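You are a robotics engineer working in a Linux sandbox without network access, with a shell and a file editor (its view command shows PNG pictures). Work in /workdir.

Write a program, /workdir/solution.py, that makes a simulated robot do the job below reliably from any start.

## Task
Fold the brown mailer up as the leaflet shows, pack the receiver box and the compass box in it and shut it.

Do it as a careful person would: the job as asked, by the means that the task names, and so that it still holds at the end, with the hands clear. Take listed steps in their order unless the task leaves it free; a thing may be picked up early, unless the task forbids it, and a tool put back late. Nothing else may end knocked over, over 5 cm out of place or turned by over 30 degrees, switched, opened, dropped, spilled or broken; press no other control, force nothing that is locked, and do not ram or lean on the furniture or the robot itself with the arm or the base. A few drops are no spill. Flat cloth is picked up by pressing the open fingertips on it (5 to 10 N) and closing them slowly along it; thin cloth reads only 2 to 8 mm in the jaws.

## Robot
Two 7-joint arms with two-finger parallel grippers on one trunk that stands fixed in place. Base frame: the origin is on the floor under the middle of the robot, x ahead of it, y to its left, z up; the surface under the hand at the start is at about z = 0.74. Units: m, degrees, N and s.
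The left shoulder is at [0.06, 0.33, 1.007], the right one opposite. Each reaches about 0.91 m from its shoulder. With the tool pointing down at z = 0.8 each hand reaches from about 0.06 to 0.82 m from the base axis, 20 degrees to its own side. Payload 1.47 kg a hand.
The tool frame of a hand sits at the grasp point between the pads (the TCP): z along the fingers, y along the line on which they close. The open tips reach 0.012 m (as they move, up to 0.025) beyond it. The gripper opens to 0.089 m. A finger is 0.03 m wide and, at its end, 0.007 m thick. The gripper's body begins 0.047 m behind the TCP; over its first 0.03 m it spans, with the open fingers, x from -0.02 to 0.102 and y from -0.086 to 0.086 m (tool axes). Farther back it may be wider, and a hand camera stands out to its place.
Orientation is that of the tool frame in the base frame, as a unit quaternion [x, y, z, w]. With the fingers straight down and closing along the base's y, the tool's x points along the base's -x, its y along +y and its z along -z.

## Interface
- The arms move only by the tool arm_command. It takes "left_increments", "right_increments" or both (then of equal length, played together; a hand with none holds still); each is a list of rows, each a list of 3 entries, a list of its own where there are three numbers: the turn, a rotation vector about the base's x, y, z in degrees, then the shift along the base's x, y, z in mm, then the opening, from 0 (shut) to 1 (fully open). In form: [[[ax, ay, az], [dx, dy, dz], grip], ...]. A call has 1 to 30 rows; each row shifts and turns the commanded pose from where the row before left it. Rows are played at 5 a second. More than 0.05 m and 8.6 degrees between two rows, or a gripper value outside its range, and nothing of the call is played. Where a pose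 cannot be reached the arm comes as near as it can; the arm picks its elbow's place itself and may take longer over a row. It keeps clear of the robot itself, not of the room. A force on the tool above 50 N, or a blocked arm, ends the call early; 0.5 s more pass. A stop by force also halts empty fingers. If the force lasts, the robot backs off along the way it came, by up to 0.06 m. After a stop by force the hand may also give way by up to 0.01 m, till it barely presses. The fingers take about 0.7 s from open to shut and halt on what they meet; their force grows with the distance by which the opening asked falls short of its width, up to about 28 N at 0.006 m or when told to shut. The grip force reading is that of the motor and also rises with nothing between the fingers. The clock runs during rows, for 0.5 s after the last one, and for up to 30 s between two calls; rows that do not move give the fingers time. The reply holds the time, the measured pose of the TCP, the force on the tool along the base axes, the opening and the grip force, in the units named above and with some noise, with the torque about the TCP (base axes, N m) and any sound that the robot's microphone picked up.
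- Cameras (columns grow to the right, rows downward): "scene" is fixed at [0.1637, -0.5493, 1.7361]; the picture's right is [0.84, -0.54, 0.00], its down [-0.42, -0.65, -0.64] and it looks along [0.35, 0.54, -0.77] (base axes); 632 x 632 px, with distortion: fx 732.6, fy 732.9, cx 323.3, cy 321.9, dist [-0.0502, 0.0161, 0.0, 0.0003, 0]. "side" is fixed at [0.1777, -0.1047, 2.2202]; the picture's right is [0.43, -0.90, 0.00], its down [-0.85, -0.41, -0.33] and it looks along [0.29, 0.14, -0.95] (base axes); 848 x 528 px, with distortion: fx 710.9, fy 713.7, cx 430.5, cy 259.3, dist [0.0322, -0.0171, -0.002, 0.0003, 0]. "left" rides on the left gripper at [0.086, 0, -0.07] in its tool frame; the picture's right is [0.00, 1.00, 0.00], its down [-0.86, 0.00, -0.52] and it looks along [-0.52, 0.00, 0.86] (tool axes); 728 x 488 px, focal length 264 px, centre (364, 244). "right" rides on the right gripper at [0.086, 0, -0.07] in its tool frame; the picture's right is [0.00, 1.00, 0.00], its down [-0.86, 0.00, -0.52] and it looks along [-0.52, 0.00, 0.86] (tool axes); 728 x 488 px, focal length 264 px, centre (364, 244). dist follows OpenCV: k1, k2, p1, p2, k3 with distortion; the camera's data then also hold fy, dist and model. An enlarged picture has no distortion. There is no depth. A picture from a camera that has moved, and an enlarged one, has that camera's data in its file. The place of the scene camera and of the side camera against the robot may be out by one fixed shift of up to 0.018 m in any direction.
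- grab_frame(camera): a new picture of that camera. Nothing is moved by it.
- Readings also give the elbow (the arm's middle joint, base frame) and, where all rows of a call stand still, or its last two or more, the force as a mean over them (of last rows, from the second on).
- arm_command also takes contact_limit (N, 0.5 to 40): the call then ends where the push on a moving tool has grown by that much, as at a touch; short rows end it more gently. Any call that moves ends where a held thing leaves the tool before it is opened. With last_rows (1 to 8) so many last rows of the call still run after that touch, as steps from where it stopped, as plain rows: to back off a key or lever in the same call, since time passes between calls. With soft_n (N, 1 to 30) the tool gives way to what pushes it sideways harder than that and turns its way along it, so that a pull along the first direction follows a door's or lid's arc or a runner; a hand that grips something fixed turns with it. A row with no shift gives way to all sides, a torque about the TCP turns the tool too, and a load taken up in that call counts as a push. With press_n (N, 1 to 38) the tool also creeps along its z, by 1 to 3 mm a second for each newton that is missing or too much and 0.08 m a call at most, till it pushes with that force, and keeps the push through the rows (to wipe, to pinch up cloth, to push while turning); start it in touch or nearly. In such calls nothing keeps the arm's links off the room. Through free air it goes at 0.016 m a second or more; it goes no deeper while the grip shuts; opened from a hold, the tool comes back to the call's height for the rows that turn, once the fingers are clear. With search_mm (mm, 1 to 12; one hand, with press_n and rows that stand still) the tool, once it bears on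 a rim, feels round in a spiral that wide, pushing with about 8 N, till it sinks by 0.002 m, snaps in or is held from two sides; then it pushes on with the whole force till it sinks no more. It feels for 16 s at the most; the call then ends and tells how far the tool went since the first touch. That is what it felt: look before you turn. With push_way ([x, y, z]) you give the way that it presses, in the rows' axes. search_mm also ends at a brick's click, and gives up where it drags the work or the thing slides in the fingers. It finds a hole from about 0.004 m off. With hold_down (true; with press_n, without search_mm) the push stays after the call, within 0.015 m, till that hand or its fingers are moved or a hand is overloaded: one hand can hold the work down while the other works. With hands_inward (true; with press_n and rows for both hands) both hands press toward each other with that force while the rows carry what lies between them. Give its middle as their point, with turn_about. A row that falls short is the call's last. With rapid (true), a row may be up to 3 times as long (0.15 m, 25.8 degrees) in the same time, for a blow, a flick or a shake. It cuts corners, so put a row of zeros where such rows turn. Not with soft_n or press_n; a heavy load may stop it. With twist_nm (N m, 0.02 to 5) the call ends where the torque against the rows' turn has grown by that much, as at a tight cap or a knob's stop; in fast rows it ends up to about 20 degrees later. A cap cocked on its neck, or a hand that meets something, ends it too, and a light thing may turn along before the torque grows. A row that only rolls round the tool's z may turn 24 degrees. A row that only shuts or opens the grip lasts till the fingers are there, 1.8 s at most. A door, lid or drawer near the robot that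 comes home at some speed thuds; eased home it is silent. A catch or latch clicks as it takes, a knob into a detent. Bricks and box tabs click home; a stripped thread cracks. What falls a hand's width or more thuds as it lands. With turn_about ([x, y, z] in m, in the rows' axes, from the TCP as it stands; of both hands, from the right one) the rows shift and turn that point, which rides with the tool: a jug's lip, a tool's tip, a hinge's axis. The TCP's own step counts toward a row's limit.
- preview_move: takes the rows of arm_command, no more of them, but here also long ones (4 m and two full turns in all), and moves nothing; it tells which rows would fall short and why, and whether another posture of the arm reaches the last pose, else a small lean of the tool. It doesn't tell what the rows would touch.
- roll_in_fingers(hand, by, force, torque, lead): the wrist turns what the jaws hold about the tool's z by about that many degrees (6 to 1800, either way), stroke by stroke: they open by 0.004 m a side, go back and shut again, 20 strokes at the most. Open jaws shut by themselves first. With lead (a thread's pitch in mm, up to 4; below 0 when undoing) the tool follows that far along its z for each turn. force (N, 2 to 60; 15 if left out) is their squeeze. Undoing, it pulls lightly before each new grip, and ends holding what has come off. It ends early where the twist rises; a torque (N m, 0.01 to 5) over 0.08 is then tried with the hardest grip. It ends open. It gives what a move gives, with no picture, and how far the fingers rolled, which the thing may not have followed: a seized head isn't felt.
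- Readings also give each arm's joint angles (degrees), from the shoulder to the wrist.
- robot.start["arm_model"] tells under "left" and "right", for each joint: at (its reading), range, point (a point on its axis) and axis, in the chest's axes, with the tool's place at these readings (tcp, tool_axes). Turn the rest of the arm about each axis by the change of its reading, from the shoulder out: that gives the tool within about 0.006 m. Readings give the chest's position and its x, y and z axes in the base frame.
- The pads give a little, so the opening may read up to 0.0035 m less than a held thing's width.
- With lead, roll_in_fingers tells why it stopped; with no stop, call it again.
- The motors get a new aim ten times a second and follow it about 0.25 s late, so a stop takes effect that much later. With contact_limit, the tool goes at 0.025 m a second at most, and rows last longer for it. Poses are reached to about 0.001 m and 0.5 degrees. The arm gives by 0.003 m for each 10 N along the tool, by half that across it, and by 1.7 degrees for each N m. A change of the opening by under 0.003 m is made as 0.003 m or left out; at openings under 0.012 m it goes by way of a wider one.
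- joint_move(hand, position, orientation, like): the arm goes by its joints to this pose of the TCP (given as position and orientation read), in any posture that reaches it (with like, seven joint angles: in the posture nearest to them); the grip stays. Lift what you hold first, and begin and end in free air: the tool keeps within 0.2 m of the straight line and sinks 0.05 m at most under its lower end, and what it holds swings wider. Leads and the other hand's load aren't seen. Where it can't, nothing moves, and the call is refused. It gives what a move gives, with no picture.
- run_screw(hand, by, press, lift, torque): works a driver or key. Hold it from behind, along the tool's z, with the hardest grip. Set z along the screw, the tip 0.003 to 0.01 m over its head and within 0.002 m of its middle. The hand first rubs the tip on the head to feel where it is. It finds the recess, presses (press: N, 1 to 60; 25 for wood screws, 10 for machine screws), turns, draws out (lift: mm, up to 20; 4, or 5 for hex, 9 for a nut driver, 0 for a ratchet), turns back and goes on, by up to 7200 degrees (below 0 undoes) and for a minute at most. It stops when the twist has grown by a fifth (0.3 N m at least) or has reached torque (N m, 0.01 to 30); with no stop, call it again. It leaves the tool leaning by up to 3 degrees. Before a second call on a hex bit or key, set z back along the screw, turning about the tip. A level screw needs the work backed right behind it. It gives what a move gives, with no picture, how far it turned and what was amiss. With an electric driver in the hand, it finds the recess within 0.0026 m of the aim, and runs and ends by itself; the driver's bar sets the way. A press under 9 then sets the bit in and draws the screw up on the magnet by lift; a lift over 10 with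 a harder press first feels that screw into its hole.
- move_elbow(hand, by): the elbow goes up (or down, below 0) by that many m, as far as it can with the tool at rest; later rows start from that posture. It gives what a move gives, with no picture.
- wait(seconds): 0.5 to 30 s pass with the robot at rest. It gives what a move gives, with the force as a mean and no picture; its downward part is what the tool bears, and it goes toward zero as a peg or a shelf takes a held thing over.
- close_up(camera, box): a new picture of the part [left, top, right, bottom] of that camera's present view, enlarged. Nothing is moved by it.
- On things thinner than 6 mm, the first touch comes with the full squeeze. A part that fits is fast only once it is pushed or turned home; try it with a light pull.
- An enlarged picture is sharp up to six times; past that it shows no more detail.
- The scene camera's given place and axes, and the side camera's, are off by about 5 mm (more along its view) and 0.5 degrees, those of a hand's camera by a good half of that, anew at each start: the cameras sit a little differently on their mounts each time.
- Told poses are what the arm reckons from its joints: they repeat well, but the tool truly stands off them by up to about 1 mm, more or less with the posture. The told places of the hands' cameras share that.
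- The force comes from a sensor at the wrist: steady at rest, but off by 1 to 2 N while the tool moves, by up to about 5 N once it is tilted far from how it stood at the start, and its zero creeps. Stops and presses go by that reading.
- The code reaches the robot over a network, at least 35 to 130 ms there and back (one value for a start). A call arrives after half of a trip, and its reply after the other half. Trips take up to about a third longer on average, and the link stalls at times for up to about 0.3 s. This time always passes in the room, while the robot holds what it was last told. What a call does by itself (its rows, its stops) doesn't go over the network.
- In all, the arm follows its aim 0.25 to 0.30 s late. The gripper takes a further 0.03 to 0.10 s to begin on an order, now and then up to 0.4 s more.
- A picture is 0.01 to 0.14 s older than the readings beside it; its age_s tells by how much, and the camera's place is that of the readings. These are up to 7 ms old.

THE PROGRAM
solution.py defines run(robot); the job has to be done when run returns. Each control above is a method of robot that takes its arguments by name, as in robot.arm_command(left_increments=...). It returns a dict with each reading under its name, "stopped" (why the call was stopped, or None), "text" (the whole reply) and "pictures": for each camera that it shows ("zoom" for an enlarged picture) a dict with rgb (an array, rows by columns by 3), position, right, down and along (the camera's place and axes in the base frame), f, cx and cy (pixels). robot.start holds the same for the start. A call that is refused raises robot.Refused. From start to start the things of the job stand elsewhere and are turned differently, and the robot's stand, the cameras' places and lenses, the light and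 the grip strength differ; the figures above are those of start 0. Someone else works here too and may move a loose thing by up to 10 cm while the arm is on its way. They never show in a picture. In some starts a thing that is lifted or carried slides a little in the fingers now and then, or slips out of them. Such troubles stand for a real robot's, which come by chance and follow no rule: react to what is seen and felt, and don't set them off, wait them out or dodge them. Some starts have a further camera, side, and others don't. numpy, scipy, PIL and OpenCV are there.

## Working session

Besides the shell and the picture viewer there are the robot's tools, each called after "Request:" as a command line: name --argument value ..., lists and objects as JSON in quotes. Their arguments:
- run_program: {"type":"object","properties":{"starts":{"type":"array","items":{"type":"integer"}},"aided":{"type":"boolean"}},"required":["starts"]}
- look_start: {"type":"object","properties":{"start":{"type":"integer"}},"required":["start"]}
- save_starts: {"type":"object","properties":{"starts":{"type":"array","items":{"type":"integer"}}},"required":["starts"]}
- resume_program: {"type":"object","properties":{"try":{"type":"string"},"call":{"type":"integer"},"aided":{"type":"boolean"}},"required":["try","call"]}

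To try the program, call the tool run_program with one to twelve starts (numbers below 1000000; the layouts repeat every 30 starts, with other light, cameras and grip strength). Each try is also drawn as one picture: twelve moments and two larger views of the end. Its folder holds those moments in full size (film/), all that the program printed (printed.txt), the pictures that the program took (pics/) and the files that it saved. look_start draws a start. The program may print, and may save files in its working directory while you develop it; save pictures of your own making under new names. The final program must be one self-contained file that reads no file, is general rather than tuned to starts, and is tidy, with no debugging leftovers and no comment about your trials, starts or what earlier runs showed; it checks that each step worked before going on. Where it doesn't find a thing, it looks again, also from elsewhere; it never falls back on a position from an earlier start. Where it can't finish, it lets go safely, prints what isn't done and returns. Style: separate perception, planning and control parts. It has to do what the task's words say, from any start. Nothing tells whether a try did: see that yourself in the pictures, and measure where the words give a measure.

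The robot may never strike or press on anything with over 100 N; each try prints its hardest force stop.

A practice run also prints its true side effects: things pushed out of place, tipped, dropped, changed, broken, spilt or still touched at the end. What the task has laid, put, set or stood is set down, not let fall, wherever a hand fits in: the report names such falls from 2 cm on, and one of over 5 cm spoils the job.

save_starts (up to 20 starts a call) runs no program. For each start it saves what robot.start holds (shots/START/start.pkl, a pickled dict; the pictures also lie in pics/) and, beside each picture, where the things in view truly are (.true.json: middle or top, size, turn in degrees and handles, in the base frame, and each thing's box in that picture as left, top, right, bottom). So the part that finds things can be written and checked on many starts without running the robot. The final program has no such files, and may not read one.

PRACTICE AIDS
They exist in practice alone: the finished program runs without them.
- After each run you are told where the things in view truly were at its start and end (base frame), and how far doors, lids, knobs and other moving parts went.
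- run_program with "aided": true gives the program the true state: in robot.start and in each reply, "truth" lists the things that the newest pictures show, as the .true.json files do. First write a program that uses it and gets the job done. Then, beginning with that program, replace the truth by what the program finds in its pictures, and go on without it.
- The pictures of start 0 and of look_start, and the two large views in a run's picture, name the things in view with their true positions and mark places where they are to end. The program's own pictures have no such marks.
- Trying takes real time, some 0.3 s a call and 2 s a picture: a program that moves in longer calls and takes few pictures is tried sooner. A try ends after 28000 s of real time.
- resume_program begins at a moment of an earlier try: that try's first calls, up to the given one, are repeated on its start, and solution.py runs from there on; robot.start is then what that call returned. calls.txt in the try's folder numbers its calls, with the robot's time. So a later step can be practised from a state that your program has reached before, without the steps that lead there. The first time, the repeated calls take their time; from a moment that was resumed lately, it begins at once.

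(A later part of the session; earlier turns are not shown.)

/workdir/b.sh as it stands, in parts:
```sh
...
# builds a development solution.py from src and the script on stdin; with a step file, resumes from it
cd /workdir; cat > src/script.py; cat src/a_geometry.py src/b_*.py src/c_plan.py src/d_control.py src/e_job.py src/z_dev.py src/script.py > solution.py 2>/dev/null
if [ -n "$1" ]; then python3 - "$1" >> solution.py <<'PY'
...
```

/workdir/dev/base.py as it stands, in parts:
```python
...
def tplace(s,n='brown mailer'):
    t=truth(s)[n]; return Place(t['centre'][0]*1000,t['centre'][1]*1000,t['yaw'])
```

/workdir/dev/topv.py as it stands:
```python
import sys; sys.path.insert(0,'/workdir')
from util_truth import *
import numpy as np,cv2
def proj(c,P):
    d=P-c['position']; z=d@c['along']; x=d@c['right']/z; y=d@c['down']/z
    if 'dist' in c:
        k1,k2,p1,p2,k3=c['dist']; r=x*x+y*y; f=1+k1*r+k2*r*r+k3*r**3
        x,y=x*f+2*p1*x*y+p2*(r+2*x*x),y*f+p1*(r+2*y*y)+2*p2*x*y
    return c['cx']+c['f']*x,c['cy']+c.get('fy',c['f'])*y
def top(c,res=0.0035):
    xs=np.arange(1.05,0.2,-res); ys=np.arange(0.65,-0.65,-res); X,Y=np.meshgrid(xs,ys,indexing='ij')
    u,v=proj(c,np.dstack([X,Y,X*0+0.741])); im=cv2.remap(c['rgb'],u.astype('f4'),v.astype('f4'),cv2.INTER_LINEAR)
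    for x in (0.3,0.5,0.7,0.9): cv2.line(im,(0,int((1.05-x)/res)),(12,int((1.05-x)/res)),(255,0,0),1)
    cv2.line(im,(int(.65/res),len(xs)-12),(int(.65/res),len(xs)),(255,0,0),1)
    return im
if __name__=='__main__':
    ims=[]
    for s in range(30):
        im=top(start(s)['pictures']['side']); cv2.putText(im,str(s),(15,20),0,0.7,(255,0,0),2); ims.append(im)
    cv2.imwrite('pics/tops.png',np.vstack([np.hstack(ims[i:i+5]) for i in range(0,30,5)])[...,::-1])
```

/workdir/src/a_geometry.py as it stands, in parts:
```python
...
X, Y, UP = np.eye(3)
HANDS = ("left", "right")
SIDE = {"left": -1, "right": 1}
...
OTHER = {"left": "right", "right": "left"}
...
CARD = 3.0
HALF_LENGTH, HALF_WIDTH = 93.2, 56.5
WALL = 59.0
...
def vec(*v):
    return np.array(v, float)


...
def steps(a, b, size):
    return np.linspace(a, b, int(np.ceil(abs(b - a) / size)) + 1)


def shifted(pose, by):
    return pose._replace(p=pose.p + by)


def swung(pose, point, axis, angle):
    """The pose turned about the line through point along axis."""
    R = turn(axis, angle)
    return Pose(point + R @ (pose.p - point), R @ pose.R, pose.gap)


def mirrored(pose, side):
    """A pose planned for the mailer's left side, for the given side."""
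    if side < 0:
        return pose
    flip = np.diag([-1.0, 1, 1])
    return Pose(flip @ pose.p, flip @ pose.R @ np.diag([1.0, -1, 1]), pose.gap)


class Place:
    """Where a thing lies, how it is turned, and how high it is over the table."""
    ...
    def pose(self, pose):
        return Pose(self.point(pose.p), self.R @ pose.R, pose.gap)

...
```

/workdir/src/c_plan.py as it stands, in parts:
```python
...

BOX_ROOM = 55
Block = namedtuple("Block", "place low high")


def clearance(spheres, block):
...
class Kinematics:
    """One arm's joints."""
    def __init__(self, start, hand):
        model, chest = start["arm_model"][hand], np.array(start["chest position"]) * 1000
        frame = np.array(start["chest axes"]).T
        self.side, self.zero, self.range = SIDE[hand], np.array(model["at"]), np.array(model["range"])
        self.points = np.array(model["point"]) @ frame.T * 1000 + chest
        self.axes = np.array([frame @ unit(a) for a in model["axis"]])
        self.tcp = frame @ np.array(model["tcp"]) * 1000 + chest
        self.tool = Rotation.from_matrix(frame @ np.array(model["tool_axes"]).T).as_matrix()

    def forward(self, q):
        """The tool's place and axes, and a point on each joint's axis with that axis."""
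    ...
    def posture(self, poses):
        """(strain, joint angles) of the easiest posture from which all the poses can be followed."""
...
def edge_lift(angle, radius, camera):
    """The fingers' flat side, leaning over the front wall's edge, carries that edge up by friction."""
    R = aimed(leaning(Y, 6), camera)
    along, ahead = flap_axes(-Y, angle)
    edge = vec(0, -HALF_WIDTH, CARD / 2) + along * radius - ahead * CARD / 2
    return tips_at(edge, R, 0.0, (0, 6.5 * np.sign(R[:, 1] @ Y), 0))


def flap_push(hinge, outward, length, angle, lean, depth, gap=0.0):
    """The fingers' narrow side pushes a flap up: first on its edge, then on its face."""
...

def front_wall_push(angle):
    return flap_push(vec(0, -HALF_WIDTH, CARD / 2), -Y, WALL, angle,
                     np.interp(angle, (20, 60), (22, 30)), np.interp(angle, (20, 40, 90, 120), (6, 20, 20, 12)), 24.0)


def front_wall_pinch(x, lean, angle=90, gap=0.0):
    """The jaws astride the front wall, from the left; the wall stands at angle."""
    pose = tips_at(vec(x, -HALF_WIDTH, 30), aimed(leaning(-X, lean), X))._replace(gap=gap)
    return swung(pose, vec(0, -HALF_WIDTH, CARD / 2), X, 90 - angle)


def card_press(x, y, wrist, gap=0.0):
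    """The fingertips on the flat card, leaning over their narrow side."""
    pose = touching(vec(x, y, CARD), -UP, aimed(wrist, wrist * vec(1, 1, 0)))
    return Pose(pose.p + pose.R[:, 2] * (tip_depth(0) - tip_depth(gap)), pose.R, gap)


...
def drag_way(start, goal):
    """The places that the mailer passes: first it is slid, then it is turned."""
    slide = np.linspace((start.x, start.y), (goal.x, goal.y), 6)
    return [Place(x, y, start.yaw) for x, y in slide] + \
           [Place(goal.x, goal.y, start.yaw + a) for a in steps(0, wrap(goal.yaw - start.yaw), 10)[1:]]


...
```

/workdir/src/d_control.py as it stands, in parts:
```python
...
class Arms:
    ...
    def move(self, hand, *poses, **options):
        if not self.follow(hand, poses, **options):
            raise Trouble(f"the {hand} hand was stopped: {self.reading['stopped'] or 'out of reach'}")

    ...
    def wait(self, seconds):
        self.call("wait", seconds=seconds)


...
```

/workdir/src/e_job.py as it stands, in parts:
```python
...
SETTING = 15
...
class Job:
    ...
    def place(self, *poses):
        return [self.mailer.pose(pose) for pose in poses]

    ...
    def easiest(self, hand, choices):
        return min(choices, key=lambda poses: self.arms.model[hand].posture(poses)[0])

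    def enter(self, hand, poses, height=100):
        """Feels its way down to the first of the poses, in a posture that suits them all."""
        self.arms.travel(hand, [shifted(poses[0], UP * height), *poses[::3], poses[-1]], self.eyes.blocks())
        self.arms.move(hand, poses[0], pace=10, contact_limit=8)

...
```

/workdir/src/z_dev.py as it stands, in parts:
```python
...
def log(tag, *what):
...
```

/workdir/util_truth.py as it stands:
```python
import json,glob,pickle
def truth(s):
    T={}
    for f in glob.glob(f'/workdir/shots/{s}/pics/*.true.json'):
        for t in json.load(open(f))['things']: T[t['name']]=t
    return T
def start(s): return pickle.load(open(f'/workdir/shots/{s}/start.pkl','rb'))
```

```bash
cd /workdir; cat src/e_job.py; cat src/z_dev.py
```

```text
# ======================================================================================
# The job
# ======================================================================================

SETTING = 15
BOX_HAND = {"receiver": "left", "compass": "right"}


class Job:
    """The steps of the job. Each checks its result, and can be begun anew with free hands."""

    def __init__(self, robot):
        self.arms = Arms(robot)
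        self.eyes = Eyes(self.arms)
        self.holding = dict.fromkeys(HANDS)
        self.goal = None

    @property
    def mailer(self):
        return self.eyes.mailer.place

    def angle(self, crease):
        return self.eyes.mailer.angles.get(crease, 0)

    def check(self, hand, least, most, *creases):
        """Looks whether the creases stand between these angles."""
        self.eyes.find_mailer(hand, dict.fromkeys(creases, steps(0, 130, 6)))
        for crease in creases:
            if not least <= self.angle(crease) <= most:
                raise Trouble(f"the {crease} stands at {self.angle(crease):.0f} degrees")

    # ---- Getting to the work and away from it

    def place(self, *poses):
        return [self.mailer.pose(pose) for pose in poses]

    def at(self, hand, *poses):
        """Poses planned for the left hand in the mailer's frame, for this hand in the base frame."""
        return self.place(*(mirrored(pose, SIDE[hand]) for pose in poses))

    def easiest(self, hand, choices):
        return min(choices, key=lambda poses: self.arms.model[hand].posture(poses)[0])

    def enter(self, hand, poses, height=100):
        """Feels its way down to the first of the poses, in a posture that suits them all."""
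        self.arms.travel(hand, [shifted(poses[0], UP * height), *poses[::3], poses[-1]], self.eyes.blocks())
        self.arms.move(hand, poses[0], pace=10, contact_limit=8)

    def rise(self, hand, height=150):
        self.arms.shift(hand, UP * max(1, TABLE + height - self.arms.aim[hand].p[2]))

    def hold_down(self, hand, pose, force):
        """Presses straight down, without dragging the card along."""
        self.enter(hand, [shifted(pose, UP * 6)])
        self.arms.tare(hand)
        self.holding[hand] = "press"
        self.arms.move(hand, pose, settle=2)
        for level in (*steps(0, force, 7)[1:], force):
            self.arms.bear(hand, UP * level)
        log('pressing', hand)

    def pinch(self, hand, what, poses, gap, least, most):
        self.enter(hand, [pose._replace(gap=gap) for pose in poses], 90)
        self.holding[hand] = what
        self.arms.pinch(hand, least, most)
        log('pinched ' + what, hand)

    def let_go(self, hand):
        if self.holding[hand] == "press":
            for share in (0.5, 0):
                self.arms.bear(hand, UP * share * self.arms.force(hand)[2])
        elif self.holding[hand]:
            self.arms.grip(hand, max(30, self.arms.pose(hand).gap + 6))
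        if self.holding[hand]:
            self.holding[hand] = None
            self.rise(hand)

    def hold(self, hand, what):
        """Has this hand alone hold the front wall or its own side wall."""
        if self.holding[hand] == what:
            return
        for each in HANDS:
            self.let_go(each)
        self.eyes.stand_by(OTHER[hand])
        self.eyes.find_mailer(hand)
        if what == "front":
            self.pinch(hand, what, self.at(hand, front_wall_pinch(-45, 25, 83)), 50, 1.5, 5)
            self.eyes.expect({"front": 83})
        else:
            self.pinch(hand, what, self.at(hand, wall_pinch(-25, 30, 20)), 36, 7, 13)

    def tilt(self, hand, angle, reach):
        """Rolls the pinched mailer so that its side away from this hand comes up."""
        pivot = self.mailer.point(X * SIDE[hand] * reach)
        self.arms.move(hand, swung(self.arms.aim[hand], pivot, self.mailer.R @ Y * SIDE[hand], angle), pace=5)

    # ---- The boxes

    def pick(self, hand, name, onward):
        """Takes the box by its long sides; onward are the places that it will be carried through."""
        box, width = self.eyes.find_box(hand, name), BOX_WIDTH[name]
        grasps = [[box_grasp(place, width) for place in (box.moved(0, 0, flip), *onward(box.moved(0, 0, flip)))] for flip in (0, 180)]
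        path = self.easiest(hand, grasps)
        self.pinch(hand, name, path, JAW, width - 4, width + 2)
        return path[1:]

    def carry(self, hand, name, *poses):
        self.arms.move(hand, *poses)
        if self.arms.pose(hand).gap < BOX_WIDTH[name] - 5:
            raise Trouble(f"the {name} box slipped out")

    def set_down(self, hand, pose):
        self.arms.follow(hand, [shifted(pose, -UP * 3)], pace=4, contact_limit=4)
        log('set down', hand)
        self.let_go(hand)

    def park(self, name):
        """Moves the box aside if it lies where the blank has to go."""
        hand = BOX_HAND[name]
        spot = parking_place(self.eyes.table, needed_ground(self.mailer, self.goal), self.eyes.boxes[name], hand)
        if spot:
            self.eyes.stand_by(OTHER[hand])
            way = self.pick(hand, name, lambda box: [box.moved(0, 0, 0, 10), Place(spot.x, spot.y, box.yaw, 10)])
            self.carry(hand, name, *way)
            self.set_down(hand, shifted(way[-1], -UP * 10))
            self.eyes.boxes[name] = spot
            self.eyes.find_box(hand, name)

    def pack(self, name):
        hand = BOX_HAND[name]
        for each in HANDS:
            self.let_go(each)
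        self.eyes.stand_by(OTHER[hand])
        self.eyes.find_mailer(hand)
        beside, over, slot = (self.mailer.moved(SIDE[hand] * x, y, -90, z) for x, y, z in ((230, -15, 80), (31.5, -10, 80), (31.5, 0, CARD)))
        way = self.pick(hand, name, lambda box: [box.moved(0, 0, 0, 15), beside, over, slot.moved(0, 0, 0, 25)])
        self.carry(hand, name, *way)
        self.set_down(hand, box_grasp(slot, BOX_WIDTH[name]))
        self.arms.move(hand, way[1]._replace(gap=self.arms.aim[hand].gap))
        self.eyes.boxes[name] = slot

    # ---- The long walls

    def prise_front_wall(self, push=16):
        """Pushes on the front wall's edge with that force and carries it up by friction."""
        arms, hand, back = self.arms, "right", self.mailer.R @ Y
        camera = min((X, -X), key=lambda c: arms.model[hand].posture(self.place(edge_lift(0, WALL, c)))[0])
        start, = self.place(shifted(edge_lift(0, WALL + 8, camera), -UP * 0.3))
        self.enter(hand, [shifted(start, UP * 10)])
        arms.tare(hand)
        arms.move(hand, start, pace=5)
        squeeze = -2.0
        for level in (0.3 * push, 0.6 * push, 0.9 * push, push):
            arms.bear("left", UP * 31 + back * level / 2)
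            squeeze += min(5, (level + arms.force(hand) @ back) / 1.5)
            arms.move(hand, *self.place(edge_lift(0, WALL - squeeze, camera)), pace=2, settle=2)
        log(f'squeezed {squeeze:.1f}', hand, 'left')
        for a0, a1 in ((0, 10), (10, 22), (22, 35), (35, 52)):
            squeeze += np.clip((push + arms.force(hand) @ back) / 1.5, -2, 4)
            arms.move(hand, *self.place(*(edge_lift(a, WALL - squeeze, camera) for a in steps(a0, a1, 3))), pace=3, settle=2)
        log(f'prised {squeeze:.1f}', hand, 'left')
        lifted = arms.force(hand) @ back < -push / 3
        arms.shift(hand, -back * 50, pace=5)
        arms.bear("left", UP * 24)
        self.rise(hand, 110)
        if not lifted:
            raise Trouble("the front wall's edge slipped off the fingers")
        self.eyes.expect({"front": 28})

    def raise_front_wall(self):
        arms, eyes = self.arms, self.eyes
        eyes.stand_by("right")
        eyes.find_mailer("left")
        self.hold_down("left", *self.place(card_press(0, 10, vec(-0.55, 0.4, 1))), 30)
        eyes.find_mailer("right")
        if self.angle("front") < 15:
            self.prise_front_wall()
            eyes.find_mailer("right")
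        path = self.place(shifted(front_wall_push(15), -Y * 20), *(front_wall_push(a) for a in steps(15, 145, 4)))
        self.enter("right", path, 90)
        arms.move("right", *path, pace=6)
        arms.wait(SETTING)
        log('overfolded', "right", "left")
        arms.move("right", *self.place(*(front_wall_push(a) for a in steps(145, 60, 8))), pace=10)
        self.rise("right")
        self.let_go("left")
        eyes.stand_by("left")
        self.check("right", 70, 100, "front")

    def drag(self, goal):
        """Draws the mailer by its front wall."""
        hand = "right"
        self.eyes.stand_by("left")
        grasp = front_wall_pinch(30, 0, 83)
        flipped = swung(grasp, grasp.p, grasp.R[:, 2], 180)
        path = self.easiest(hand, [[place.pose(pose) for place in drag_way(self.mailer, goal)] for pose in (grasp, flipped)])
        self.pinch(hand, "handle", path, 50, 1.5, 5)
        self.arms.move(hand, *path, pace=15)
        self.eyes.mailer = self.eyes.mailer._replace(place=goal)
        self.let_go(hand)

    def raise_back_wall(self):
        arms, eyes, holder, pusher = self.arms, self.eyes, "right", "left"
        self.hold(holder, "front")
        path = self.at(pusher, lid_push(10, -25), *(lid_push(a) for a in steps(10, 100, 5)), lid_press(105), lid_press(148))
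        self.enter(pusher, path, 90)
        self.tilt(holder, 8, 215)
        arms.move(pusher, path[1], pace=8)
        self.tilt(holder, -8, 215)
        self.let_go(holder)
        self.hold_down(holder, *self.at(holder, card_press(-15, 0, vec(-0.7, -0.2, 1))), 20)
        arms.move(pusher, *self.at(pusher, *(lid_push(a) for a in steps(10, 100, 5))), pace=12)
        arms.wait(8)
        log('lid 100', pusher, holder)
        arms.move(pusher, *self.at(pusher, *(lid_push(a) for a in steps(100, 50, 5))), pace=15)
        eyes.expect({"back": 58})
        self.let_go(holder)
        self.hold_down(holder, *self.at(holder, card_press(-172, 0, vec(-0.45, 0, 1), 76)), 22)
        arms.move(pusher, *self.at(pusher, *(lid_push(a) for a in steps(50, 95, 5)), lid_press(105)), pace=10)
        arms.move(pusher, *self.at(pusher, *(lid_press(a) for a in steps(105, 148, 5))), pace=8)
        arms.wait(SETTING)
        log('set', pusher, holder)
        arms.move(pusher, *self.at(pusher, *(lid_press(a) for a in steps(148, 80, 8)), shifted(lid_press(80), vec(-110, 15, 20))), pace=12)
        self.let_go(holder)
        eyes.expect({"back": 84, "lid": 0, "left wing": 10, "right wing": 0})
        eyes.stand_by(pusher)
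        self.check(holder, 70, 100, "back")

    # ---- The ears and the side walls

    def fold_ear(self, hand, end):
        arms, wall = self.arms, {1: "back", -1: "front"}[end]
        self.hold(OTHER[hand], "front")
        start = shifted(ear_push(end, 0, self.angle(wall)), end * Y * 12)
        path = self.at(hand, shifted(start, -X * 45), start, *(ear_push(end, a, self.angle(wall)) for a in steps(0, 152, 6)))
        self.enter(hand, path, 60)
        arms.move(hand, *path, pace=7, settle=1)
        arms.wait(SETTING)
        log(f'ear {end}', hand, OTHER[hand])
        back = [ear_push(end, a, self.angle(wall)) for a in steps(152, 70, 10)]
        arms.move(hand, *self.at(hand, *back, shifted(back[-1], vec(-50, 0, 20))), pace=10)
        self.eyes.expect({f"{hand} {wall} ear": 90}, loose=False)
        self.eyes.find_mailer(hand)

    def hold_ears(self, hand):
        self.hold(OTHER[hand], "front")
        self.arms.move(OTHER[hand], *self.at(OTHER[hand], front_wall_pinch(-45, 25, 76)), pace=3)
        self.pinch(hand, "ears", self.at(hand, wall_pinch(1.5, 18, 4)), 40, 1.5, 7)
        self.arms.tare(hand)
        self.let_go(OTHER[hand])

    def square_walls(self, hand, travel=10):
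        """Pushes the pinched tips of both ears down, which sets both long walls upright."""
        arms = self.arms
        goal = arms.pose(hand).p[2] - travel
        for step in (8, *[2.5] * 7):
            left = arms.pose(hand).p[2] - goal
            if left < 0.5:
                break
            arms.shift(hand, -UP * min(step, left), pace=2, settle=2)
        log(f'square {left:.1f}', hand)
        arms.relax(hand)

    def fold_side_wall(self, hand):
        arms, holder = self.arms, OTHER[hand]
        first = not self.angle(holder + " wall")
        if first:
            self.hold_ears(holder)
        else:
            self.hold(holder, "side")
        tilt, reach = (7.5, 215) if first else (9, 95)
        lift = self.at(hand, shifted(side_wall_lift(20), -X * 40), *(side_wall_lift(a) for a in steps(20, 88, 4)))
        roll = self.at(hand, *(side_wall_roll(a) for a in steps(0, 160, 5)))
        self.enter(hand, lift + roll, 60)
        self.tilt(holder, tilt, reach)
        arms.move(hand, lift[1], pace=8)
        self.tilt(holder, -tilt, reach)
        arms.move(hand, *lift[1:], pace=8)
        log('lifted', hand, holder)
        arms.move(hand, *roll[:24], pace=5)
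        log('roll 115', hand, holder)
        if first:
            self.square_walls(holder)
        arms.clicks = 0
        arms.move(hand, *roll[24:], pace=5)
        log('roll 160', hand, holder)
        self.seat_side_wall(hand)
        self.eyes.expect({f"{hand} {part}": 90 for part in ("wall", "top", "inner")} | {"front": 90, "back": 90}, loose=False)

    def seat_side_wall(self, hand):
        """Squeezes the inner wall against the ears, then presses its tabs into their slots."""
        arms = self.arms
        arms.move(hand, *self.at(hand, wall_pinch(-28, 19, 0, 6)), settle=5)
        log('squeezed', hand)
        arms.move(hand, *self.at(hand, wall_pinch(-28, 4, 0, 6)), pace=1, settle=2)
        log('slid', hand)
        arms.relax(hand)
        arms.grip(hand, 30)
        self.rise(hand, 100)
        arms.grip(hand, 0)
        arms.move(hand, *self.at(hand, wall_top_press(66)))
        arms.move(hand, *self.at(hand, wall_top_press(53)), pace=1.5, settle=3)
        log('pressed', hand)
        self.rise(hand)
        if arms.clicks < 2:
            raise Trouble(f"the {hand} wall's tabs did not click in")

    # ---- The lid

    def fold_tuck(self):
        arms, hand = self.arms, "left"
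        self.hold(OTHER[hand], "side")
        lid = self.angle("lid")
        start = tuck_pinch(0, lid, 60)
        path = self.at(hand, shifted(start, -X * 70), start, *(tuck_pinch(a, lid) for a in steps(0, 110, 6)))
        self.enter(hand, path, 10)
        arms.move(hand, path[1], pace=12)
        arms.pinch(hand, 1.5, 5)
        arms.move(hand, *path[2:], pace=7)
        arms.wait(SETTING)
        log('tuck set', hand, OTHER[hand])
        arms.move(hand, *self.at(hand, *(tuck_pinch(a, lid) for a in steps(110, 65, 6))), pace=8)
        arms.grip(hand, 30)
        arms.shift(hand, OUTWARD[hand] * 90)
        self.eyes.expect({"tuck": 64})
        self.check(hand, 50, 100, "tuck")

    def fold_wing(self, hand):
        arms = self.arms
        self.hold(OTHER[hand], "side")
        lid = self.angle("lid")
        start = shifted(wing_push(-20, lid), Y * 8)
        path = self.at(hand, shifted(start, -X * 50), start, *(wing_push(a, lid) for a in steps(-20, 152, 6)))
        self.enter(hand, path, 40)
        arms.move(hand, *path, pace=7, settle=1)
        arms.wait(SETTING)
        log('wing set', hand, OTHER[hand])
        back = [wing_push(a, lid) for a in steps(152, 70, 10)]
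        arms.move(hand, *self.at(hand, *back, shifted(back[-1], -X * 60)), pace=10)
        self.eyes.expect({hand + " wing": 86})
        self.eyes.find_mailer(hand)

    def shut(self):
        arms, hand, holder = self.arms, "right", "left"
        self.let_go(holder)
        self.hold_down(holder, *self.at(holder, wall_press()), 12)
        push = [shifted(lid_shut(0, reach=25), Y * 15), *(lid_shut(a, reach=np.interp(a, (0, 40), (25, 38))) for a in steps(0, 55, 5))]
        fold = [lid_shut(55, a) for a in steps(50, 113, 6)]
        lead = [lid_shut(a, 113) for a in steps(55, 68, 3)]
        press = [lid_shut(a, lean=-5) for a in steps(70, 93, 3)]
        self.enter(hand, self.at(hand, *push, *fold, *lead, *press), 70)
        for path in (push, fold + lead, press):
            arms.move(hand, *self.at(hand, *path), pace=5, settle=1)
            log('shutting', hand, holder)
        arms.wait(SETTING)
        self.rise(hand)
        self.let_go(holder)
        self.eyes.expect({"tuck": 90, "left wing": 90, "right wing": 90}, loose=False)
        self.eyes.expect({"lid": 90})
        self.eyes.stand_by(holder)
        self.check(hand, 85, 97, "lid")

    # ---- The whole

    def plan(self):
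        self.eyes.survey()
        self.goal = folding_place(self.eyes.table, self.mailer, self.eyes.boxes.values())

    def steps(self):
        yield "find the things", self.plan
        for name in BOXES:
            yield f"move the {name} box out of the way", partial(self.park, name)
        yield "raise the front wall", self.raise_front_wall
        yield "turn the blank", lambda: self.drag(self.goal)
        yield "raise the back wall", self.raise_back_wall
        yield "move the mailer in from the edge", lambda: self.drag(Place(max(510, self.eyes.table.edge + 95), self.goal.y, -90))
        for hand, end in product(HANDS, (1, -1)):
            yield f"fold in a {hand} ear", partial(self.fold_ear, hand, end)
        for hand in HANDS:
            yield f"roll the {hand} side wall", partial(self.fold_side_wall, hand)
        for name in BOXES:
            yield f"pack the {name} box", partial(self.pack, name)
        yield "fold the tuck flap", self.fold_tuck
        for hand in HANDS:
            yield f"fold the {hand} wing", partial(self.fold_wing, hand)
        yield "shut the lid", self.shut


from PIL import Image
import pickle, time, sys
np.set_printoptions(precision=1, suppress=True, linewidth=200, legacy='1.25')
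DEV = dict(T={}, shots=[], n=0, out=[])
def say(*a): DEV['out'].append(' '.join(str(x) for x in a))
def tell(*a): say(*a); print(*a)
def _take(r):
    for t in r.get('truth') or []:
        o = DEV['T'].get(t['name'])
        if o and t['name'].endswith('box') and np.linalg.norm(np.subtract(o['centre'], t['centre'])) > .006 and not DEV['job'].holding[BOX_HAND[t['name'][:-4]]] == t['name'][:-4]: say(f"   MOVED [{DEV['n']}]", t['name'], o['centre'], t['centre'], t['yaw'])
    for t in r.get('truth') or []: DEV['T'][t['name'].replace('brown mailer ', '')] = dict(t, n=DEV['n'])
_call = Arms.call
def _call2(self, name, **k):
    _call(self, name, **k); r = self.reading; DEV['n'] += 1; _take(r)
    for l in r['text'].split('\n'):
        if 'heard' in l: say(f"   SOUND [{DEV['n']}]", l)
    if r['stopped']: say(f"   STOPPED [{DEV['n']}]", r['stopped'][:110])
    if 'out of reach' in r['text']: say(f"   REACH [{DEV['n']}]", [l for l in r['text'].split('\n') if 'out of reach' in l][0][:200])
Arms.call = _call2
_picture = Arms.picture
def _picture2(self, hand):
    p = _picture(self, hand); DEV['n'] += 1; DEV['pic'] = p; return p
Arms.picture = _picture2
def short(n): return ''.join(w[0] for w in n.split()).upper() if ' ' in n else n
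def truths(): return ' '.join(f"{short(n)}={t['now']:.0f}{'' if t.get('n',0)>=DEV['n']-2 else '?'}" for n, t in sorted(DEV['T'].items()) if 'now' in t and abs(t['now']) > 1.5)
def log(tag, *what):
    j = DEV['job']; a = j.arms; T = DEV['T']; o = f"[{DEV['n']} t{a.reading['time']:.0f}] {tag}"
    if what and isinstance(what[0], Fit):
        for f in what:
            if not isinstance(f, Fit): continue
            p = f.state.place; o += f" | {p.x:.1f} {p.y:.1f} {p.yaw:.1f} n{f.found} s{f.share:.2f}"
        f = what[0]; p = f.state.place; m = T.get('brown mailer' if tag in ('look', 'survey', 'calibrated') else tag + ' box')
        if m: o += f" err {p.local(np.array(m['centre']) * 1000)[:2]} {wrap(m['yaw'] - p.yaw, 180):.1f}"
        if tag == 'look':
            o += f" {what[1]} " + ' '.join(f"{short(n)}={v:.0f}" for n, v in f.state.angles.items() if n in j.eyes.loose or v != j.eyes.mailer.angles.get(n)) + ' || ' + truths()
            v = what[2][0]; im = DEV['pic']['rgb'].copy(); _, _, px, nr = v.contour(MAILER, f.state)
            if len(px):
                w, fo, t = find_edges(v.evidence(MAILER.tint), px, nr, 3)
                for q, ff, tt, ww in zip(px, fo, t, w): cv2.circle(im, tuple(np.int32(q * 8)), 8, (0, 255, 0) if ff and abs(ww) < 1.5 else (255, 0, 0) if tt else (0, 0, 255), -1, shift=3)
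            Image.fromarray(im).save(f"look{DEV['n']:03d}.jpg", quality=90)
        say(o); return
    R = j.mailer.R
    for h in what:
        p = a.pose(h)
        o += f" |{h[0]} e{(p.p - a.aim[h].p) @ R} F{a.force(h) @ R} g{p.gap:.1f}/{a.aim[h].gap:.0f}"
    m = T.get('brown mailer')
    say(o, '|', truths(), *(('| off', j.mailer.local(np.array(m['centre']) * 1000), f"{m['yaw'] - j.mailer.yaw:.0f} tilt {m['tilt']}") if m else ()))
def snapshot(j, i):
    e = j.eyes; pl = lambda p: p and (p.x, p.y, p.yaw, p.height)
    d = dict(step=i, n=DEV['n'], cams={h: (c.mount, c.table) for h, c in e.cameras.items()}, table=e.table and e.table.__dict__, mailer=e.mailer and (pl(e.mailer.place), e.mailer.angles), loose=e.loose,
             boxes={n: pl(p) for n, p in e.boxes.items()}, goal=pl(j.goal), holding=dict(j.holding), aim={h: tuple(j.arms.aim[h]) for h in HANDS}, zero=j.arms.zero, T=DEV['T'],
             extra={k: v for k, v in j.__dict__.items() if k not in ('arms', 'eyes', 'goal', 'holding')})
    pickle.dump(d, open(f'step{i:02d}.pkl', 'wb'))
def restore(j, d):
    e = j.eyes; DEV['n'] = d['n']; DEV['T'] = d['T']
    for h, (m, t) in d['cams'].items(): e.cameras[h].mount, e.cameras[h].table = m, t
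    e.table = Table.__new__(Table); e.table.__dict__ = d['table']; e.mailer = State(Place(*d['mailer'][0]), d['mailer'][1]); e.loose = d['loose']
    e.boxes = {n: Place(*p) for n, p in d['boxes'].items()}; j.goal = Place(*d['goal']); j.holding = d['holding']; j.arms.aim = {h: Pose(*p) for h, p in d['aim'].items()}; j.arms.zero = d['zero']
    j.__dict__.update(d['extra'])
def run(robot):
    for t in robot.start.get('truth') or []: DEV['T'][t['name'].replace('brown mailer ', '')] = t
    j = DEV['job'] = Job(robot); t0 = time.time(); first = 0
    if SAVED:
        import base64, zlib; d = pickle.loads(zlib.decompress(base64.b64decode(SAVED))); restore(j, d); first = d['step']
    try:
        script(j, first)
    except Trouble as e:
        tell(f"TROUBLE [{DEV['n']}]", e); log('end', 'left', 'right')
    finally:
        print(f"real {time.time() - t0:.0f} s, cpu {time.process_time():.0f}")
        open('log.txt', 'w').write('\n'.join(DEV['out']) + '\n')
def go(j, first=0, last=99):
    for i, (what, step) in enumerate(j.steps()):
        if first <= i <= last:
            snapshot(j, i); say(f"== {i} {what} [{DEV['n']}]"); step()
def script(j, first): go(j, first)
SAVED = None
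```

```bash
cd /workdir; cat dev/base.py; echo ------; cat dev/l1.py; echo -----; cat dev/l2.py; ls runs | tail -5; cat runs/052*/log.txt
```

```text
import sys; sys.path[:0]=['/workdir','/workdir/dev']
import glob
for f in ['a_geometry']+[g.split('/')[-1][:-3] for g in sorted(glob.glob('/workdir/src/b_*.py'))]+['c_plan']: exec(open(f'/workdir/src/{f}.py').read())
from util_truth import start, truth
np.set_printoptions(precision=1,suppress=True,linewidth=200)
def tplace(s,n='brown mailer'):
    t=truth(s)[n]; return Place(t['centre'][0]*1000,t['centre'][1]*1000,t['yaw'])
------
exec(open('/workdir/dev/p1.py').read().split("if __name__")[0])
from topv import proj
ims=[]
for s in range(30):
    S=start(s); T=Table.__new__(Table); c=S['pictures']['side']
    # rough stand-in for the survey: only the table edge and leaflet from hand-measured side picture are not available, so kinematics only
K={h:Kinematics(start(5),h) for h in HANDS}
def at(m,h,*p): return [m.pose(mirrored(q,SIDE[h])) for q in p]
ops={'lidpush':lambda:[lid_push(a) for a in steps(10,100,30)]+[lid_press(a) for a in (105,148)],'press0':lambda:[card_press(-15,0,vec(-0.7,-0.2,1))],'press1':lambda:[card_press(-172,0,vec(-0.45,0,1),76)],
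'pinchF':lambda:[front_wall_pinch(-45,25,83)],'earB':lambda:[ear_push(1,a,82) for a in (0,70,152)],'earF':lambda:[ear_push(-1,a,82) for a in (0,70,152)],'ears':lambda:[wall_pinch(1.5,18,4)],
'side':lambda:[side_wall_lift(a) for a in (20,50,88)]+[side_wall_roll(a) for a in (0,90,160)],'hold':lambda:[wall_pinch(-25,30,20)],'tuck':lambda:[tuck_pinch(a) for a in (0,55,110)],'wing':lambda:[wing_push(a,0) for a in (0,70,150)],'wpress':lambda:[wall_press()],
'shut':lambda:[lid_shut(0),lid_shut(55),lid_shut(55,113),lid_shut(68,113),lid_shut(93,lean=-5)],'pack':lambda:[box_grasp(Place(-30,0,-90),50)._replace(p=vec(-30,0,30))]}
for n,f in ops.items():
    print(n.ljust(8),*[np.array([K[h].posture(at(Place(x,y,-90),h,*f()))[0] for x in (385,440,500,560,610)]).round() for h,y in (('left',-60),('left',60),('right',0))])
-----
exec(open('/workdir/dev/base.py').read())
import time
K={h:Kinematics(start(5),h) for h in HANDS}
def at(m,h,*p): return [m.pose(mirrored(q,SIDE[h])) for q in p]
ops={'side':lambda:[side_wall_lift(a) for a in steps(20,88,17)]+[side_wall_roll(a) for a in steps(0,160,20)]+[wall_pinch(-28,4,0)],
'shut':lambda:[lid_shut(0),lid_shut(55),lid_shut(55,80),lid_shut(55,113),lid_shut(68,113),lid_shut(70,lean=15),lid_shut(93,lean=-5)]}
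np.set_printoptions(precision=0)
for n,f in ops.items():
  for x in (440,500,560,610):
    for h,y in (('left',-50),('left',50)):
        m=Place(x,y,-90); P=at(m,h,*f()); t=time.time(); st,q=K[h].posture(P); t=time.time()-t; q0=q
        if q is None: print(n,x,y,'none'); continue
        c=[]
        for p in P:
            q=K[h].inverse(p,q); b=K[h].body(q)[:30]; c.append((clearance(b,Block(m,vec(-130,50,0),vec(130,60,225))),(b[:,2]-b[:,3]).min()-TABLE,(b[:,0]+b[:,3]).max()-x))
        print(n,x,y,round(st),q0,q,np.min(c,0)[:2],np.max(c,0)[2].round(),round(t,2))
050_start5
051_start1
051_start10
051_start28
052_start1
== 0 find the things [0]
[8 t14] survey | 615.5 77.7 36.3 n387 s0.69 | 705.7 409.4 -24.9 n85 s0.86 | 685.9 -272.3 -25.9 n42 s0.45 err [0.3 1.4] -0.3
[22 t43] calibrated | 614.8 79.8 36.0 n1328 s0.97 err [-0.3 -0.7] 0.0
== 1 move the receiver box out of the way [22]
== 2 move the compass box out of the way [22]
== 3 raise the front wall [22]
[26 t53] look | 615.2 80.2 36.0 n214 s1.00 err [-0.9 -0.8] 0.0 left  || 
[36 t73] pressing |l e[ 1.1 -5.2 18.4] F[-1.2  1.2 26.8] g0.0/0 |  | off [-0.9 -0.8  1. ] 0 tilt 0
[39 t78] look | 614.0 79.2 36.1 n230 s0.95 err [ 0.6 -0.8] -0.1 right  || 
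[51 t101] squeezed 12.6 |r e[ -0.7 -12.9   1.3] F[  2.3 -14.    0.4] g0.0/0 |l e[ 2.8 -1.3 19.1] F[ 0.   6.3 30.5] g0.0/0 |  | off [ 0.6 -0.8  1. ] -0 tilt 0
[55 t109] prised 15.5 |r e[ -1.3 -13.9   7.3] F[ -3.2 -14.2   8.3] g0.0/0 |l e[ 2.7 -1.  19.1] F[-0.3  6.8 30.6] g0.0/0 | FW=44 | off [ 0.6 -0.8  1. ] -0 tilt 0
[61 t120] look | 613.8 79.3 35.9 n226 s0.96 err [ 0.8 -1. ] 0.1 right front=18 || FW=18
TROUBLE [61] the right arm cannot reach
[61 t120] end |l e[ 2.7 -4.3 16.2] F[ 2.2  0.1 22.8] g0.0/0 |r e[-0.1  0.1  0. ] F[-0.5 -0.5 -1.6] g0.0/0 | FW=18 | off [ 0.8 -1.   1. ] 0 tilt 0
```

View /workdir/start0/pics/000_side.png

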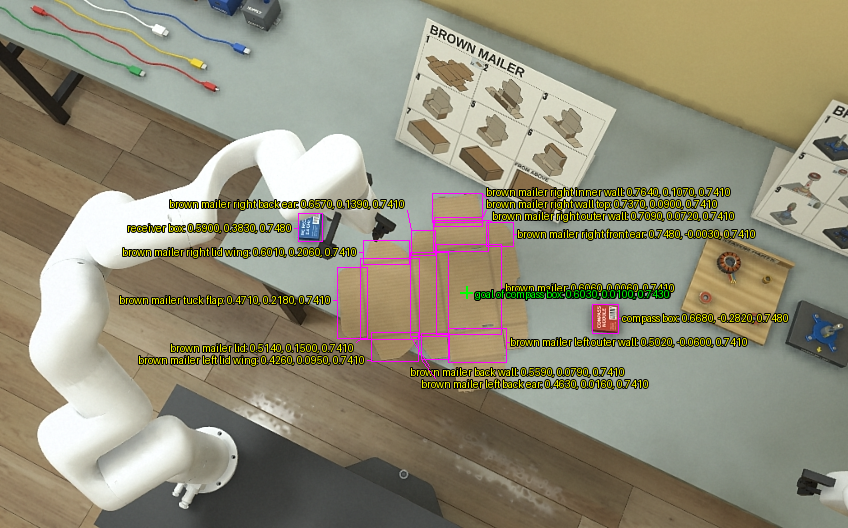

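```bash
cd /workdir; cat > dev/l3.py <<'EOF'
exec(open('/workdir/dev/base.py').read())
np.set_printoptions(precision=0)
for s in range(30):
    K={h:Kinematics(start(s),h) for h in HANDS}
    m=tplace(s)
    P=lambda *p:[m.pose(q) for q in p]
    push=[front_wall_push(a) for a in steps(15,145,16)]
    flip=lambda q:swung(q,q.p,q.R[:,2],180)
    print(s,round(m.x),round(m.y),round(m.yaw),'press',np.array([K[h].posture(P(mirrored(card_press(0,10,vec(-0.55,0.4,1)),SIDE[h])))[0] for h in HANDS]),
      'prise',np.array([K[h].posture(P(edge_lift(0,WALL,c),edge_lift(50,WALL,c)))[0] for h in HANDS for c in (X,-X)]),
      'push',np.array([K[h].posture(P(*p))[0] for h in HANDS for p in (push,[flip(q) for q in push])]))
EOF
python3 dev/l3.py
```

```text
0 606 6 33 press [49. inf] prise [ 15.  26.   4. 127.] push [inf inf 27. 42.]
1 615 79 36 press [49. inf] prise [ 14.  28.   4. 136.] push [inf inf 27. 38.]
2 466 52 -82 press [28. 27.] prise [13. 33. 31. 13.] push [42. 53. 46. 58.]
3 595 70 0 press [46. inf] prise [ 8. 36. 10. 36.] push [inf inf 38. 46.]
4 495 70 0 press [65. inf] prise [ 9. 37. 12. 35.] push [18. 44. 42. 53.]
5 442 70 -89 press [25. 29.] prise [14. 29. 34. 12.] push [41. 54. 43. 55.]
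6 591 5 -18 press [50. inf] prise [ 6. 77. 13. 33.] push [24. 41. 43. 54.]
7 607 14 37 press [47. inf] prise [ 16.  25.   4. 113.] push [inf inf 26. 41.]
8 611 83 1 press [51. inf] prise [ 8. 37. 10. 36.] push [inf inf 37. 44.]
9 562 -48 21 press [51.  9.] prise [ 14.  28.   4. 128.] push [inf inf 31. 47.]
10 451 -1 -102 press [24. 29.] prise [16. 29. 36. 10.] push [45. 53. 40. 53.]
11 607 4 -120 press [inf 35.] prise [21. 22. 46.  9.] push [51.  2. 36. 46.]
12 577 -115 31 press [44. 13.] prise [inf inf  5. 98.] push [inf inf 25. 45.]
13 511 91 -18 press [44. inf] prise [ 6. 82. 15. 30.] push [24. 47. 50. 62.]
14 543 124 -56 press [32. inf] prise [10. 38. 24. 19.] push [39. 53. 56. 21.]
15 496 76 -115 press [17. 37.] prise [19. 22. 73.  8.] push [60. 46. 35. 48.]
16 535 -164 -19 press [44.  1.] prise [inf inf 11. 36.] push [inf inf 40. 53.]
17 591 -26 -13 press [53. inf] prise [ 7. 48. 12. 35.] push [inf inf 41. 52.]
18 550 -76 -9 press [48.  0.] prise [ 9. 35. 11. 37.] push [inf inf 40. 53.]
19 545 120 0 press [49. inf] prise [ 8. 40. 11. 33.] push [20. 44. 40. 48.]
20 528 -28 13 press [48.  5.] prise [12. 31.  7. 83.] push [inf inf 34. 50.]
21 512 37 -112 press [19. 34.] prise [18. 24. 44.  9.] push [50. 40. 37. 50.]
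22 592 -25 18 press [54. inf] prise [ 12.  29.   5. 117.] push [inf inf 31. 45.]
23 581 -112 -16 press [46.  1.] prise [inf inf 11. 36.] push [inf inf 41. 53.]
24 497 -132 29 press [44. 10.] prise [inf inf  6. 84.] push [inf inf 26. 49.]
25 517 -40 27 press [47.  9.] prise [16. 27.  4. 88.] push [inf inf 29. 48.]
26 522 103 -87 press [24. 28.] prise [16. 29. 30. 13.] push [45. 54. 43. 54.]
27 614 5 -11 press [52. inf] prise [ 7. 54. 11. 35.] push [inf inf 40. 49.]
28 548 -45 -112 press [22. 31.] prise [18. 26. 36. 11.] push [64. 40. 40. 53.]
29 520 -90 -15 press [53.  2.] prise [ 8. 36. 11. 35.] push [inf inf 42. 54.]
```

```bash
cd /workdir; cat > dev/l4.py <<'EOF'
exec(open('/workdir/dev/base.py').read())
np.set_printoptions(precision=0)
K=Kinematics(start(1),'right'); print(K.points,K.tcp,K.range)
for s in (0,1,3,7,8,9,12,22,27):
    K={h:Kinematics(start(s),h) for h in HANDS}
    m=tplace(s)
    P=lambda *p:[m.pose(q) for q in p]
    p0=shifted(front_wall_push(15),-Y*20)
    print(s,[round(K['right'].posture(P(shifted(p0,UP*h)))[0],0) for h in (0,30,60,90)], [np.linalg.norm(K['right'].forward(q)[2][5]-K['right'].points[1]).round() for h in (0,60,90) for q in [K['right'].posture(P(shifted(p0,UP*h)))[1]] if q is not None])
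EOF
python3 dev/l4.py
```

```text
[[  60. -330. 1007.]
 [  60. -330. 1007.]
 [ 104. -335. 1297.]
 [ 144. -367. 1290.]
 [ 417. -586. 1259.]
 [ 417. -586. 1259.]
 [ 475. -635. 1162.]] [ 476. -635. 1012.] [[-175.  175.]
 [-116.  118.]
 [-175.  175.]
 [  -3.  181.]
 [-175.  175.]
 [ -95.  178.]
 [-175.  175.]]
0 [np.float64(20.0), np.float64(20.0), np.float64(20.0), np.float64(20.0)] [np.float64(618.0), np.float64(621.0), np.float64(624.0)]
1 [inf, inf, inf, inf] []
3 [np.float64(30.0), np.float64(29.0), np.float64(28.0), np.float64(28.0)] [np.float64(487.0), np.float64(488.0), np.float64(491.0)]
7 [np.float64(20.0), np.float64(20.0), np.float64(20.0), np.float64(20.0)] [np.float64(636.0), np.float64(639.0), np.float64(643.0)]
8 [np.float64(29.0), np.float64(29.0), np.float64(28.0), np.float64(28.0)] [np.float64(509.0), np.float64(510.0), np.float64(513.0)]
9 [np.float64(21.0), np.float64(21.0), np.float64(21.0), np.float64(21.0)] [np.float64(520.0), np.float64(523.0), np.float64(527.0)]
12 [np.float64(17.0), np.float64(17.0), np.float64(17.0), np.float64(17.0)] [np.float64(571.0), np.float64(574.0), np.float64(578.0)]
22 [np.float64(23.0), np.float64(23.0), np.float64(22.0), np.float64(22.0)] [np.float64(539.0), np.float64(542.0), np.float64(546.0)]
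27 [np.float64(32.0), np.float64(30.0), np.float64(29.0), np.float64(29.0)] [np.float64(449.0), np.float64(448.0), np.float64(451.0)]
```

```bash
cd /workdir; cat > dev/l4.py <<'EOF'
exec(open('/workdir/dev/base.py').read())
np.set_printoptions(precision=0)
K=Kinematics(start(1),'right')
for j4 in range(0,70,6):
    q=np.array([0,20,0,j4,0,60,0.]); print(j4,np.linalg.norm(K.forward(q)[2][5]-K.points[1]).round(1),end='; ')
EOF
python3 dev/l4.py
```

```text
0 636.0; 6 641.8; 12 645.9; 18 648.2; 24 648.8; 30 647.6; 36 644.6; 42 639.9; 48 633.4; 54 625.2; 60 615.3; 66 603.8; 
```

```bash
cd /workdir; python3 - <<'EOF'
import re
def sub(f,a,b):
    s=open(f).read(); assert s.count(a)==1,(f,a,s.count(a)); open(f,'w').write(s.replace(a,b))
sub('src/c_plan.py','''        self.points = np.array(model["point"])''','''        self.range[3, 0] = LEAST_BEND
        self.points = np.array(model["point"])''')
sub('src/c_plan.py','''

BOX_ROOM = 55
''','''LEAST_BEND = 38
BOX_ROOM = 55
''')
sub('src/c_plan.py','''def front_wall_push(angle):
    return flap_push(vec(0, -HALF_WIDTH, CARD / 2), -Y, WALL, angle,
                     np.interp(angle, (20, 60), (22, 30)),''','''def front_wall_push(angle, lean=22):
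    return flap_push(vec(0, -HALF_WIDTH, CARD / 2), -Y, WALL, angle,
                     np.interp(angle, (20, 60), (lean, lean + 8)),''')
sub('src/e_job.py','''        path = self.place(shifted(front_wall_push(15), -Y * 20), *(front_wall_push(a) for a in steps(15, 145, 4)))
        self.enter("right", path, 90)
        arms.move("right", *path, pace=6)
        arms.wait(SETTING)
        log('overfolded', "right", "left")
        arms.move("right", *self.place(*(front_wall_push(a) for a in steps(145, 60, 8))), pace=10)
''','''        path = self.easiest("right", [self.place(shifted(front_wall_push(15, lean), -Y * 15), *(front_wall_push(a, lean) for a in steps(15, 145, 4)))
                                      for lean in (22, 15)])
        self.enter("right", path, 70)
        arms.move("right", *path, pace=6)
        arms.wait(SETTING)
        log('overfolded', "right", "left")
        arms.move("right", *path[:12:-2], pace=10)
''')
EOF
cat > dev/l3.py <<'EOF'
exec(open('/workdir/dev/base.py').read())
np.set_printoptions(precision=0)
for s in range(30):
    K={h:Kinematics(start(s),h) for h in HANDS}
    m=tplace(s)
    P=lambda *p:[m.pose(q) for q in p]
    o=[]
    for lean in (22,15):
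        p=[shifted(front_wall_push(15,lean),-Y*15)]+[front_wall_push(a,lean) for a in steps(15,145,16)]
        o.append(K['right'].posture(P(shifted(p[0],UP*70),*p))[0])
    grasp = front_wall_pinch(30, 0, 83)
    flipped = swung(grasp, grasp.p, grasp.R[:, 2], 180)
    d=[K['right'].posture([pl.pose(g) for pl in drag_way(m,Place(x,0,-90))])[0] for x in (400,540) for g in (grasp,flipped)]
    pr=K['left'].posture(P(shifted(card_press(0,10,vec(-0.55,0.4,1)),UP*106),card_press(0,10,vec(-0.55,0.4,1))))[0]
    print(s,round(m.x),round(m.y),round(m.yaw),round(pr),np.array(o),np.array(d))
EOF
python3 dev/l3.py
```

```text
0 606 6 33 51 [42. 25.] [39. inf 53. inf]
1 615 79 36 56 [inf inf] [inf inf inf inf]
2 466 52 -82 27 [45. 43.] [40. 12. 35. 14.]
3 595 70 0 72 [38. 34.] [36. 51. 48. 65.]
4 495 70 0 60 [42. 38.] [38. 52. 49. 68.]
5 442 70 -89 24 [43. 40.] [41. 11. 37. 14.]
6 591 5 -18 55 [44. 39.] [34. 40. 44. 36.]
7 607 14 37 49 [97. 56.] [40. inf 54. inf]
8 611 83 1 68 [37. 33.] [36. 55. 48. 70.]
9 562 -48 21 56 [30. 28.] [36. inf 50. inf]
10 451 -1 -102 23 [40. 39.] [82. 10. 65. 12.]Traceback (most recent call last):
  File "/workdir/dev/l3.py", line 15, in <module>
    print(s,round(m.x),round(m.y),round(m.yaw),round(pr),np.array(o),np.array(d))
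                                               ~~~~~^^^^
OverflowError: cannot convert float infinity to integer
```

```bash
cd /workdir; cat > dev/l3.py <<'EOF'
exec(open('/workdir/dev/base.py').read())
np.set_printoptions(precision=0)
DX=-42
for s in range(30):
    K={h:Kinematics(start(s),h) for h in HANDS}
    m=tplace(s); H='left' if m.yaw>-90 else 'right'; W=OTHER[H]
    P=lambda *p:[m.pose(mirrored(shifted(q,X*DX),SIDE[H])) for q in p]
    p=[shifted(front_wall_push(15),-Y*15)]+[front_wall_push(a) for a in steps(15,145,16)]
    o=[K[W].posture(P(shifted(p[0],UP*70),*p))[0]]
    o+=[K[W].posture(P(edge_lift(0,WALL,c),edge_lift(50,WALL,c)))[0] for c in (X,-X)]
    d=[]
    for gx in (30,-30):
      grasp = front_wall_pinch(gx, 0, 83)
      flipped = swung(grasp, grasp.p, grasp.R[:, 2], 180)
      d+=[K['right'].posture([pl.pose(g) for pl in drag_way(m,Place(540,0,-90))])[0] for g in (grasp,flipped)]
    c=card_press(0,10,vec(-0.55,0.4,1))
    pr=K[H].posture(P(shifted(c,UP*106),c))[0]
    print(s,round(m.x),round(m.y),round(m.yaw),H,np.round(pr),np.array(o),np.array(d))
EOF
python3 dev/l3.py
```

```text
0 606 6 33 left 50.0 [ 27.   4. 126.] [53. inf 50. inf]
1 615 79 36 left 53.0 [ 40.   3. 135.] [inf inf 50. inf]
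2 466 52 -82 left 25.0 [45. 32. 14.] [35. 14. 36. 12.]
3 595 70 0 left 52.0 [40. 11. 36.] [48. 65. 47. 60.]
4 495 70 0 left 76.0 [43. 12. 34.] [49. 68. 49. 65.]
5 442 70 -89 left 23.0 [42. 35. 12.] [37. 14. 38. 12.]
6 591 5 -18 left 58.0 [44. 14. 32.] [44. 36. 44. 35.]
7 607 14 37 left 48.0 [ 26.   4. 111.] [54. inf 51. inf]
8 611 83 1 left 77.0 [39. 11. 36.] [48. 70. 47. 64.]
9 562 -48 21 left 55.0 [31.  5. 85.] [ 50.  inf  48. 120.]
10 451 -1 -102 right 28.0 [44. 30. 15.] [65. 12. 70. 11.]
11 607 4 -120 right 34.0 [83. 23. 20.] [102.  16. 102.  16.]
12 577 -115 31 left 44.0 [25.  6. 83.] [ 51.  inf  48. 137.]
13 511 91 -18 left 44.0 [48. 15. 29.] [46. 35. 47. 34.]
14 543 124 -56 left 30.0 [56. 25. 18.] [39. 21. 41. 19.]
15 496 76 -115 right 35.0 [107.  23.  18.] [ 87.  13. 113.  13.]
16 535 -164 -19 left 51.0 [39. 12. 34.] [41. 71. 40. 65.]
17 591 -26 -13 left 70.0 [43. 13. 34.] [44. 38. 44. 37.]
18 550 -76 -9 left 59.0 [41. 11. 36.] [45. 65. 44. 61.]
19 545 120 0 left 53.0 [42. 12. 34.] [49. 66. 48. 62.]
20 528 -28 13 left 60.0 [35.  8. 77.] [ 50. 129.  48. 119.]
21 512 37 -112 right 33.0 [49. 25. 18.] [87. 13. 88. 13.]
22 592 -25 18 left 62.0 [ 32.   6. 112.] [50. inf 48. inf]
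23 581 -112 -16 left 54.0 [42. 11. 35.] [42. 52. 42. 47.]
24 497 -132 29 left 43.0 [26.  6. 84.] [ 51.  inf  48. 119.]
25 517 -40 27 left 48.0 [30.  5. 85.] [ 52.  inf  50. 120.]
26 522 103 -87 left 22.0 [42. 34. 12.] [36. 12. 36. 11.]
27 614 5 -11 left 67.0 [42. 12. 34.] [45. 38. 44. 38.]
28 548 -45 -112 right 29.0 [60. 27. 17.] [70. 16. 72. 15.]
29 520 -90 -15 left 72.0 [41. 13. 33.] [44. 48. 43. 39.]
```

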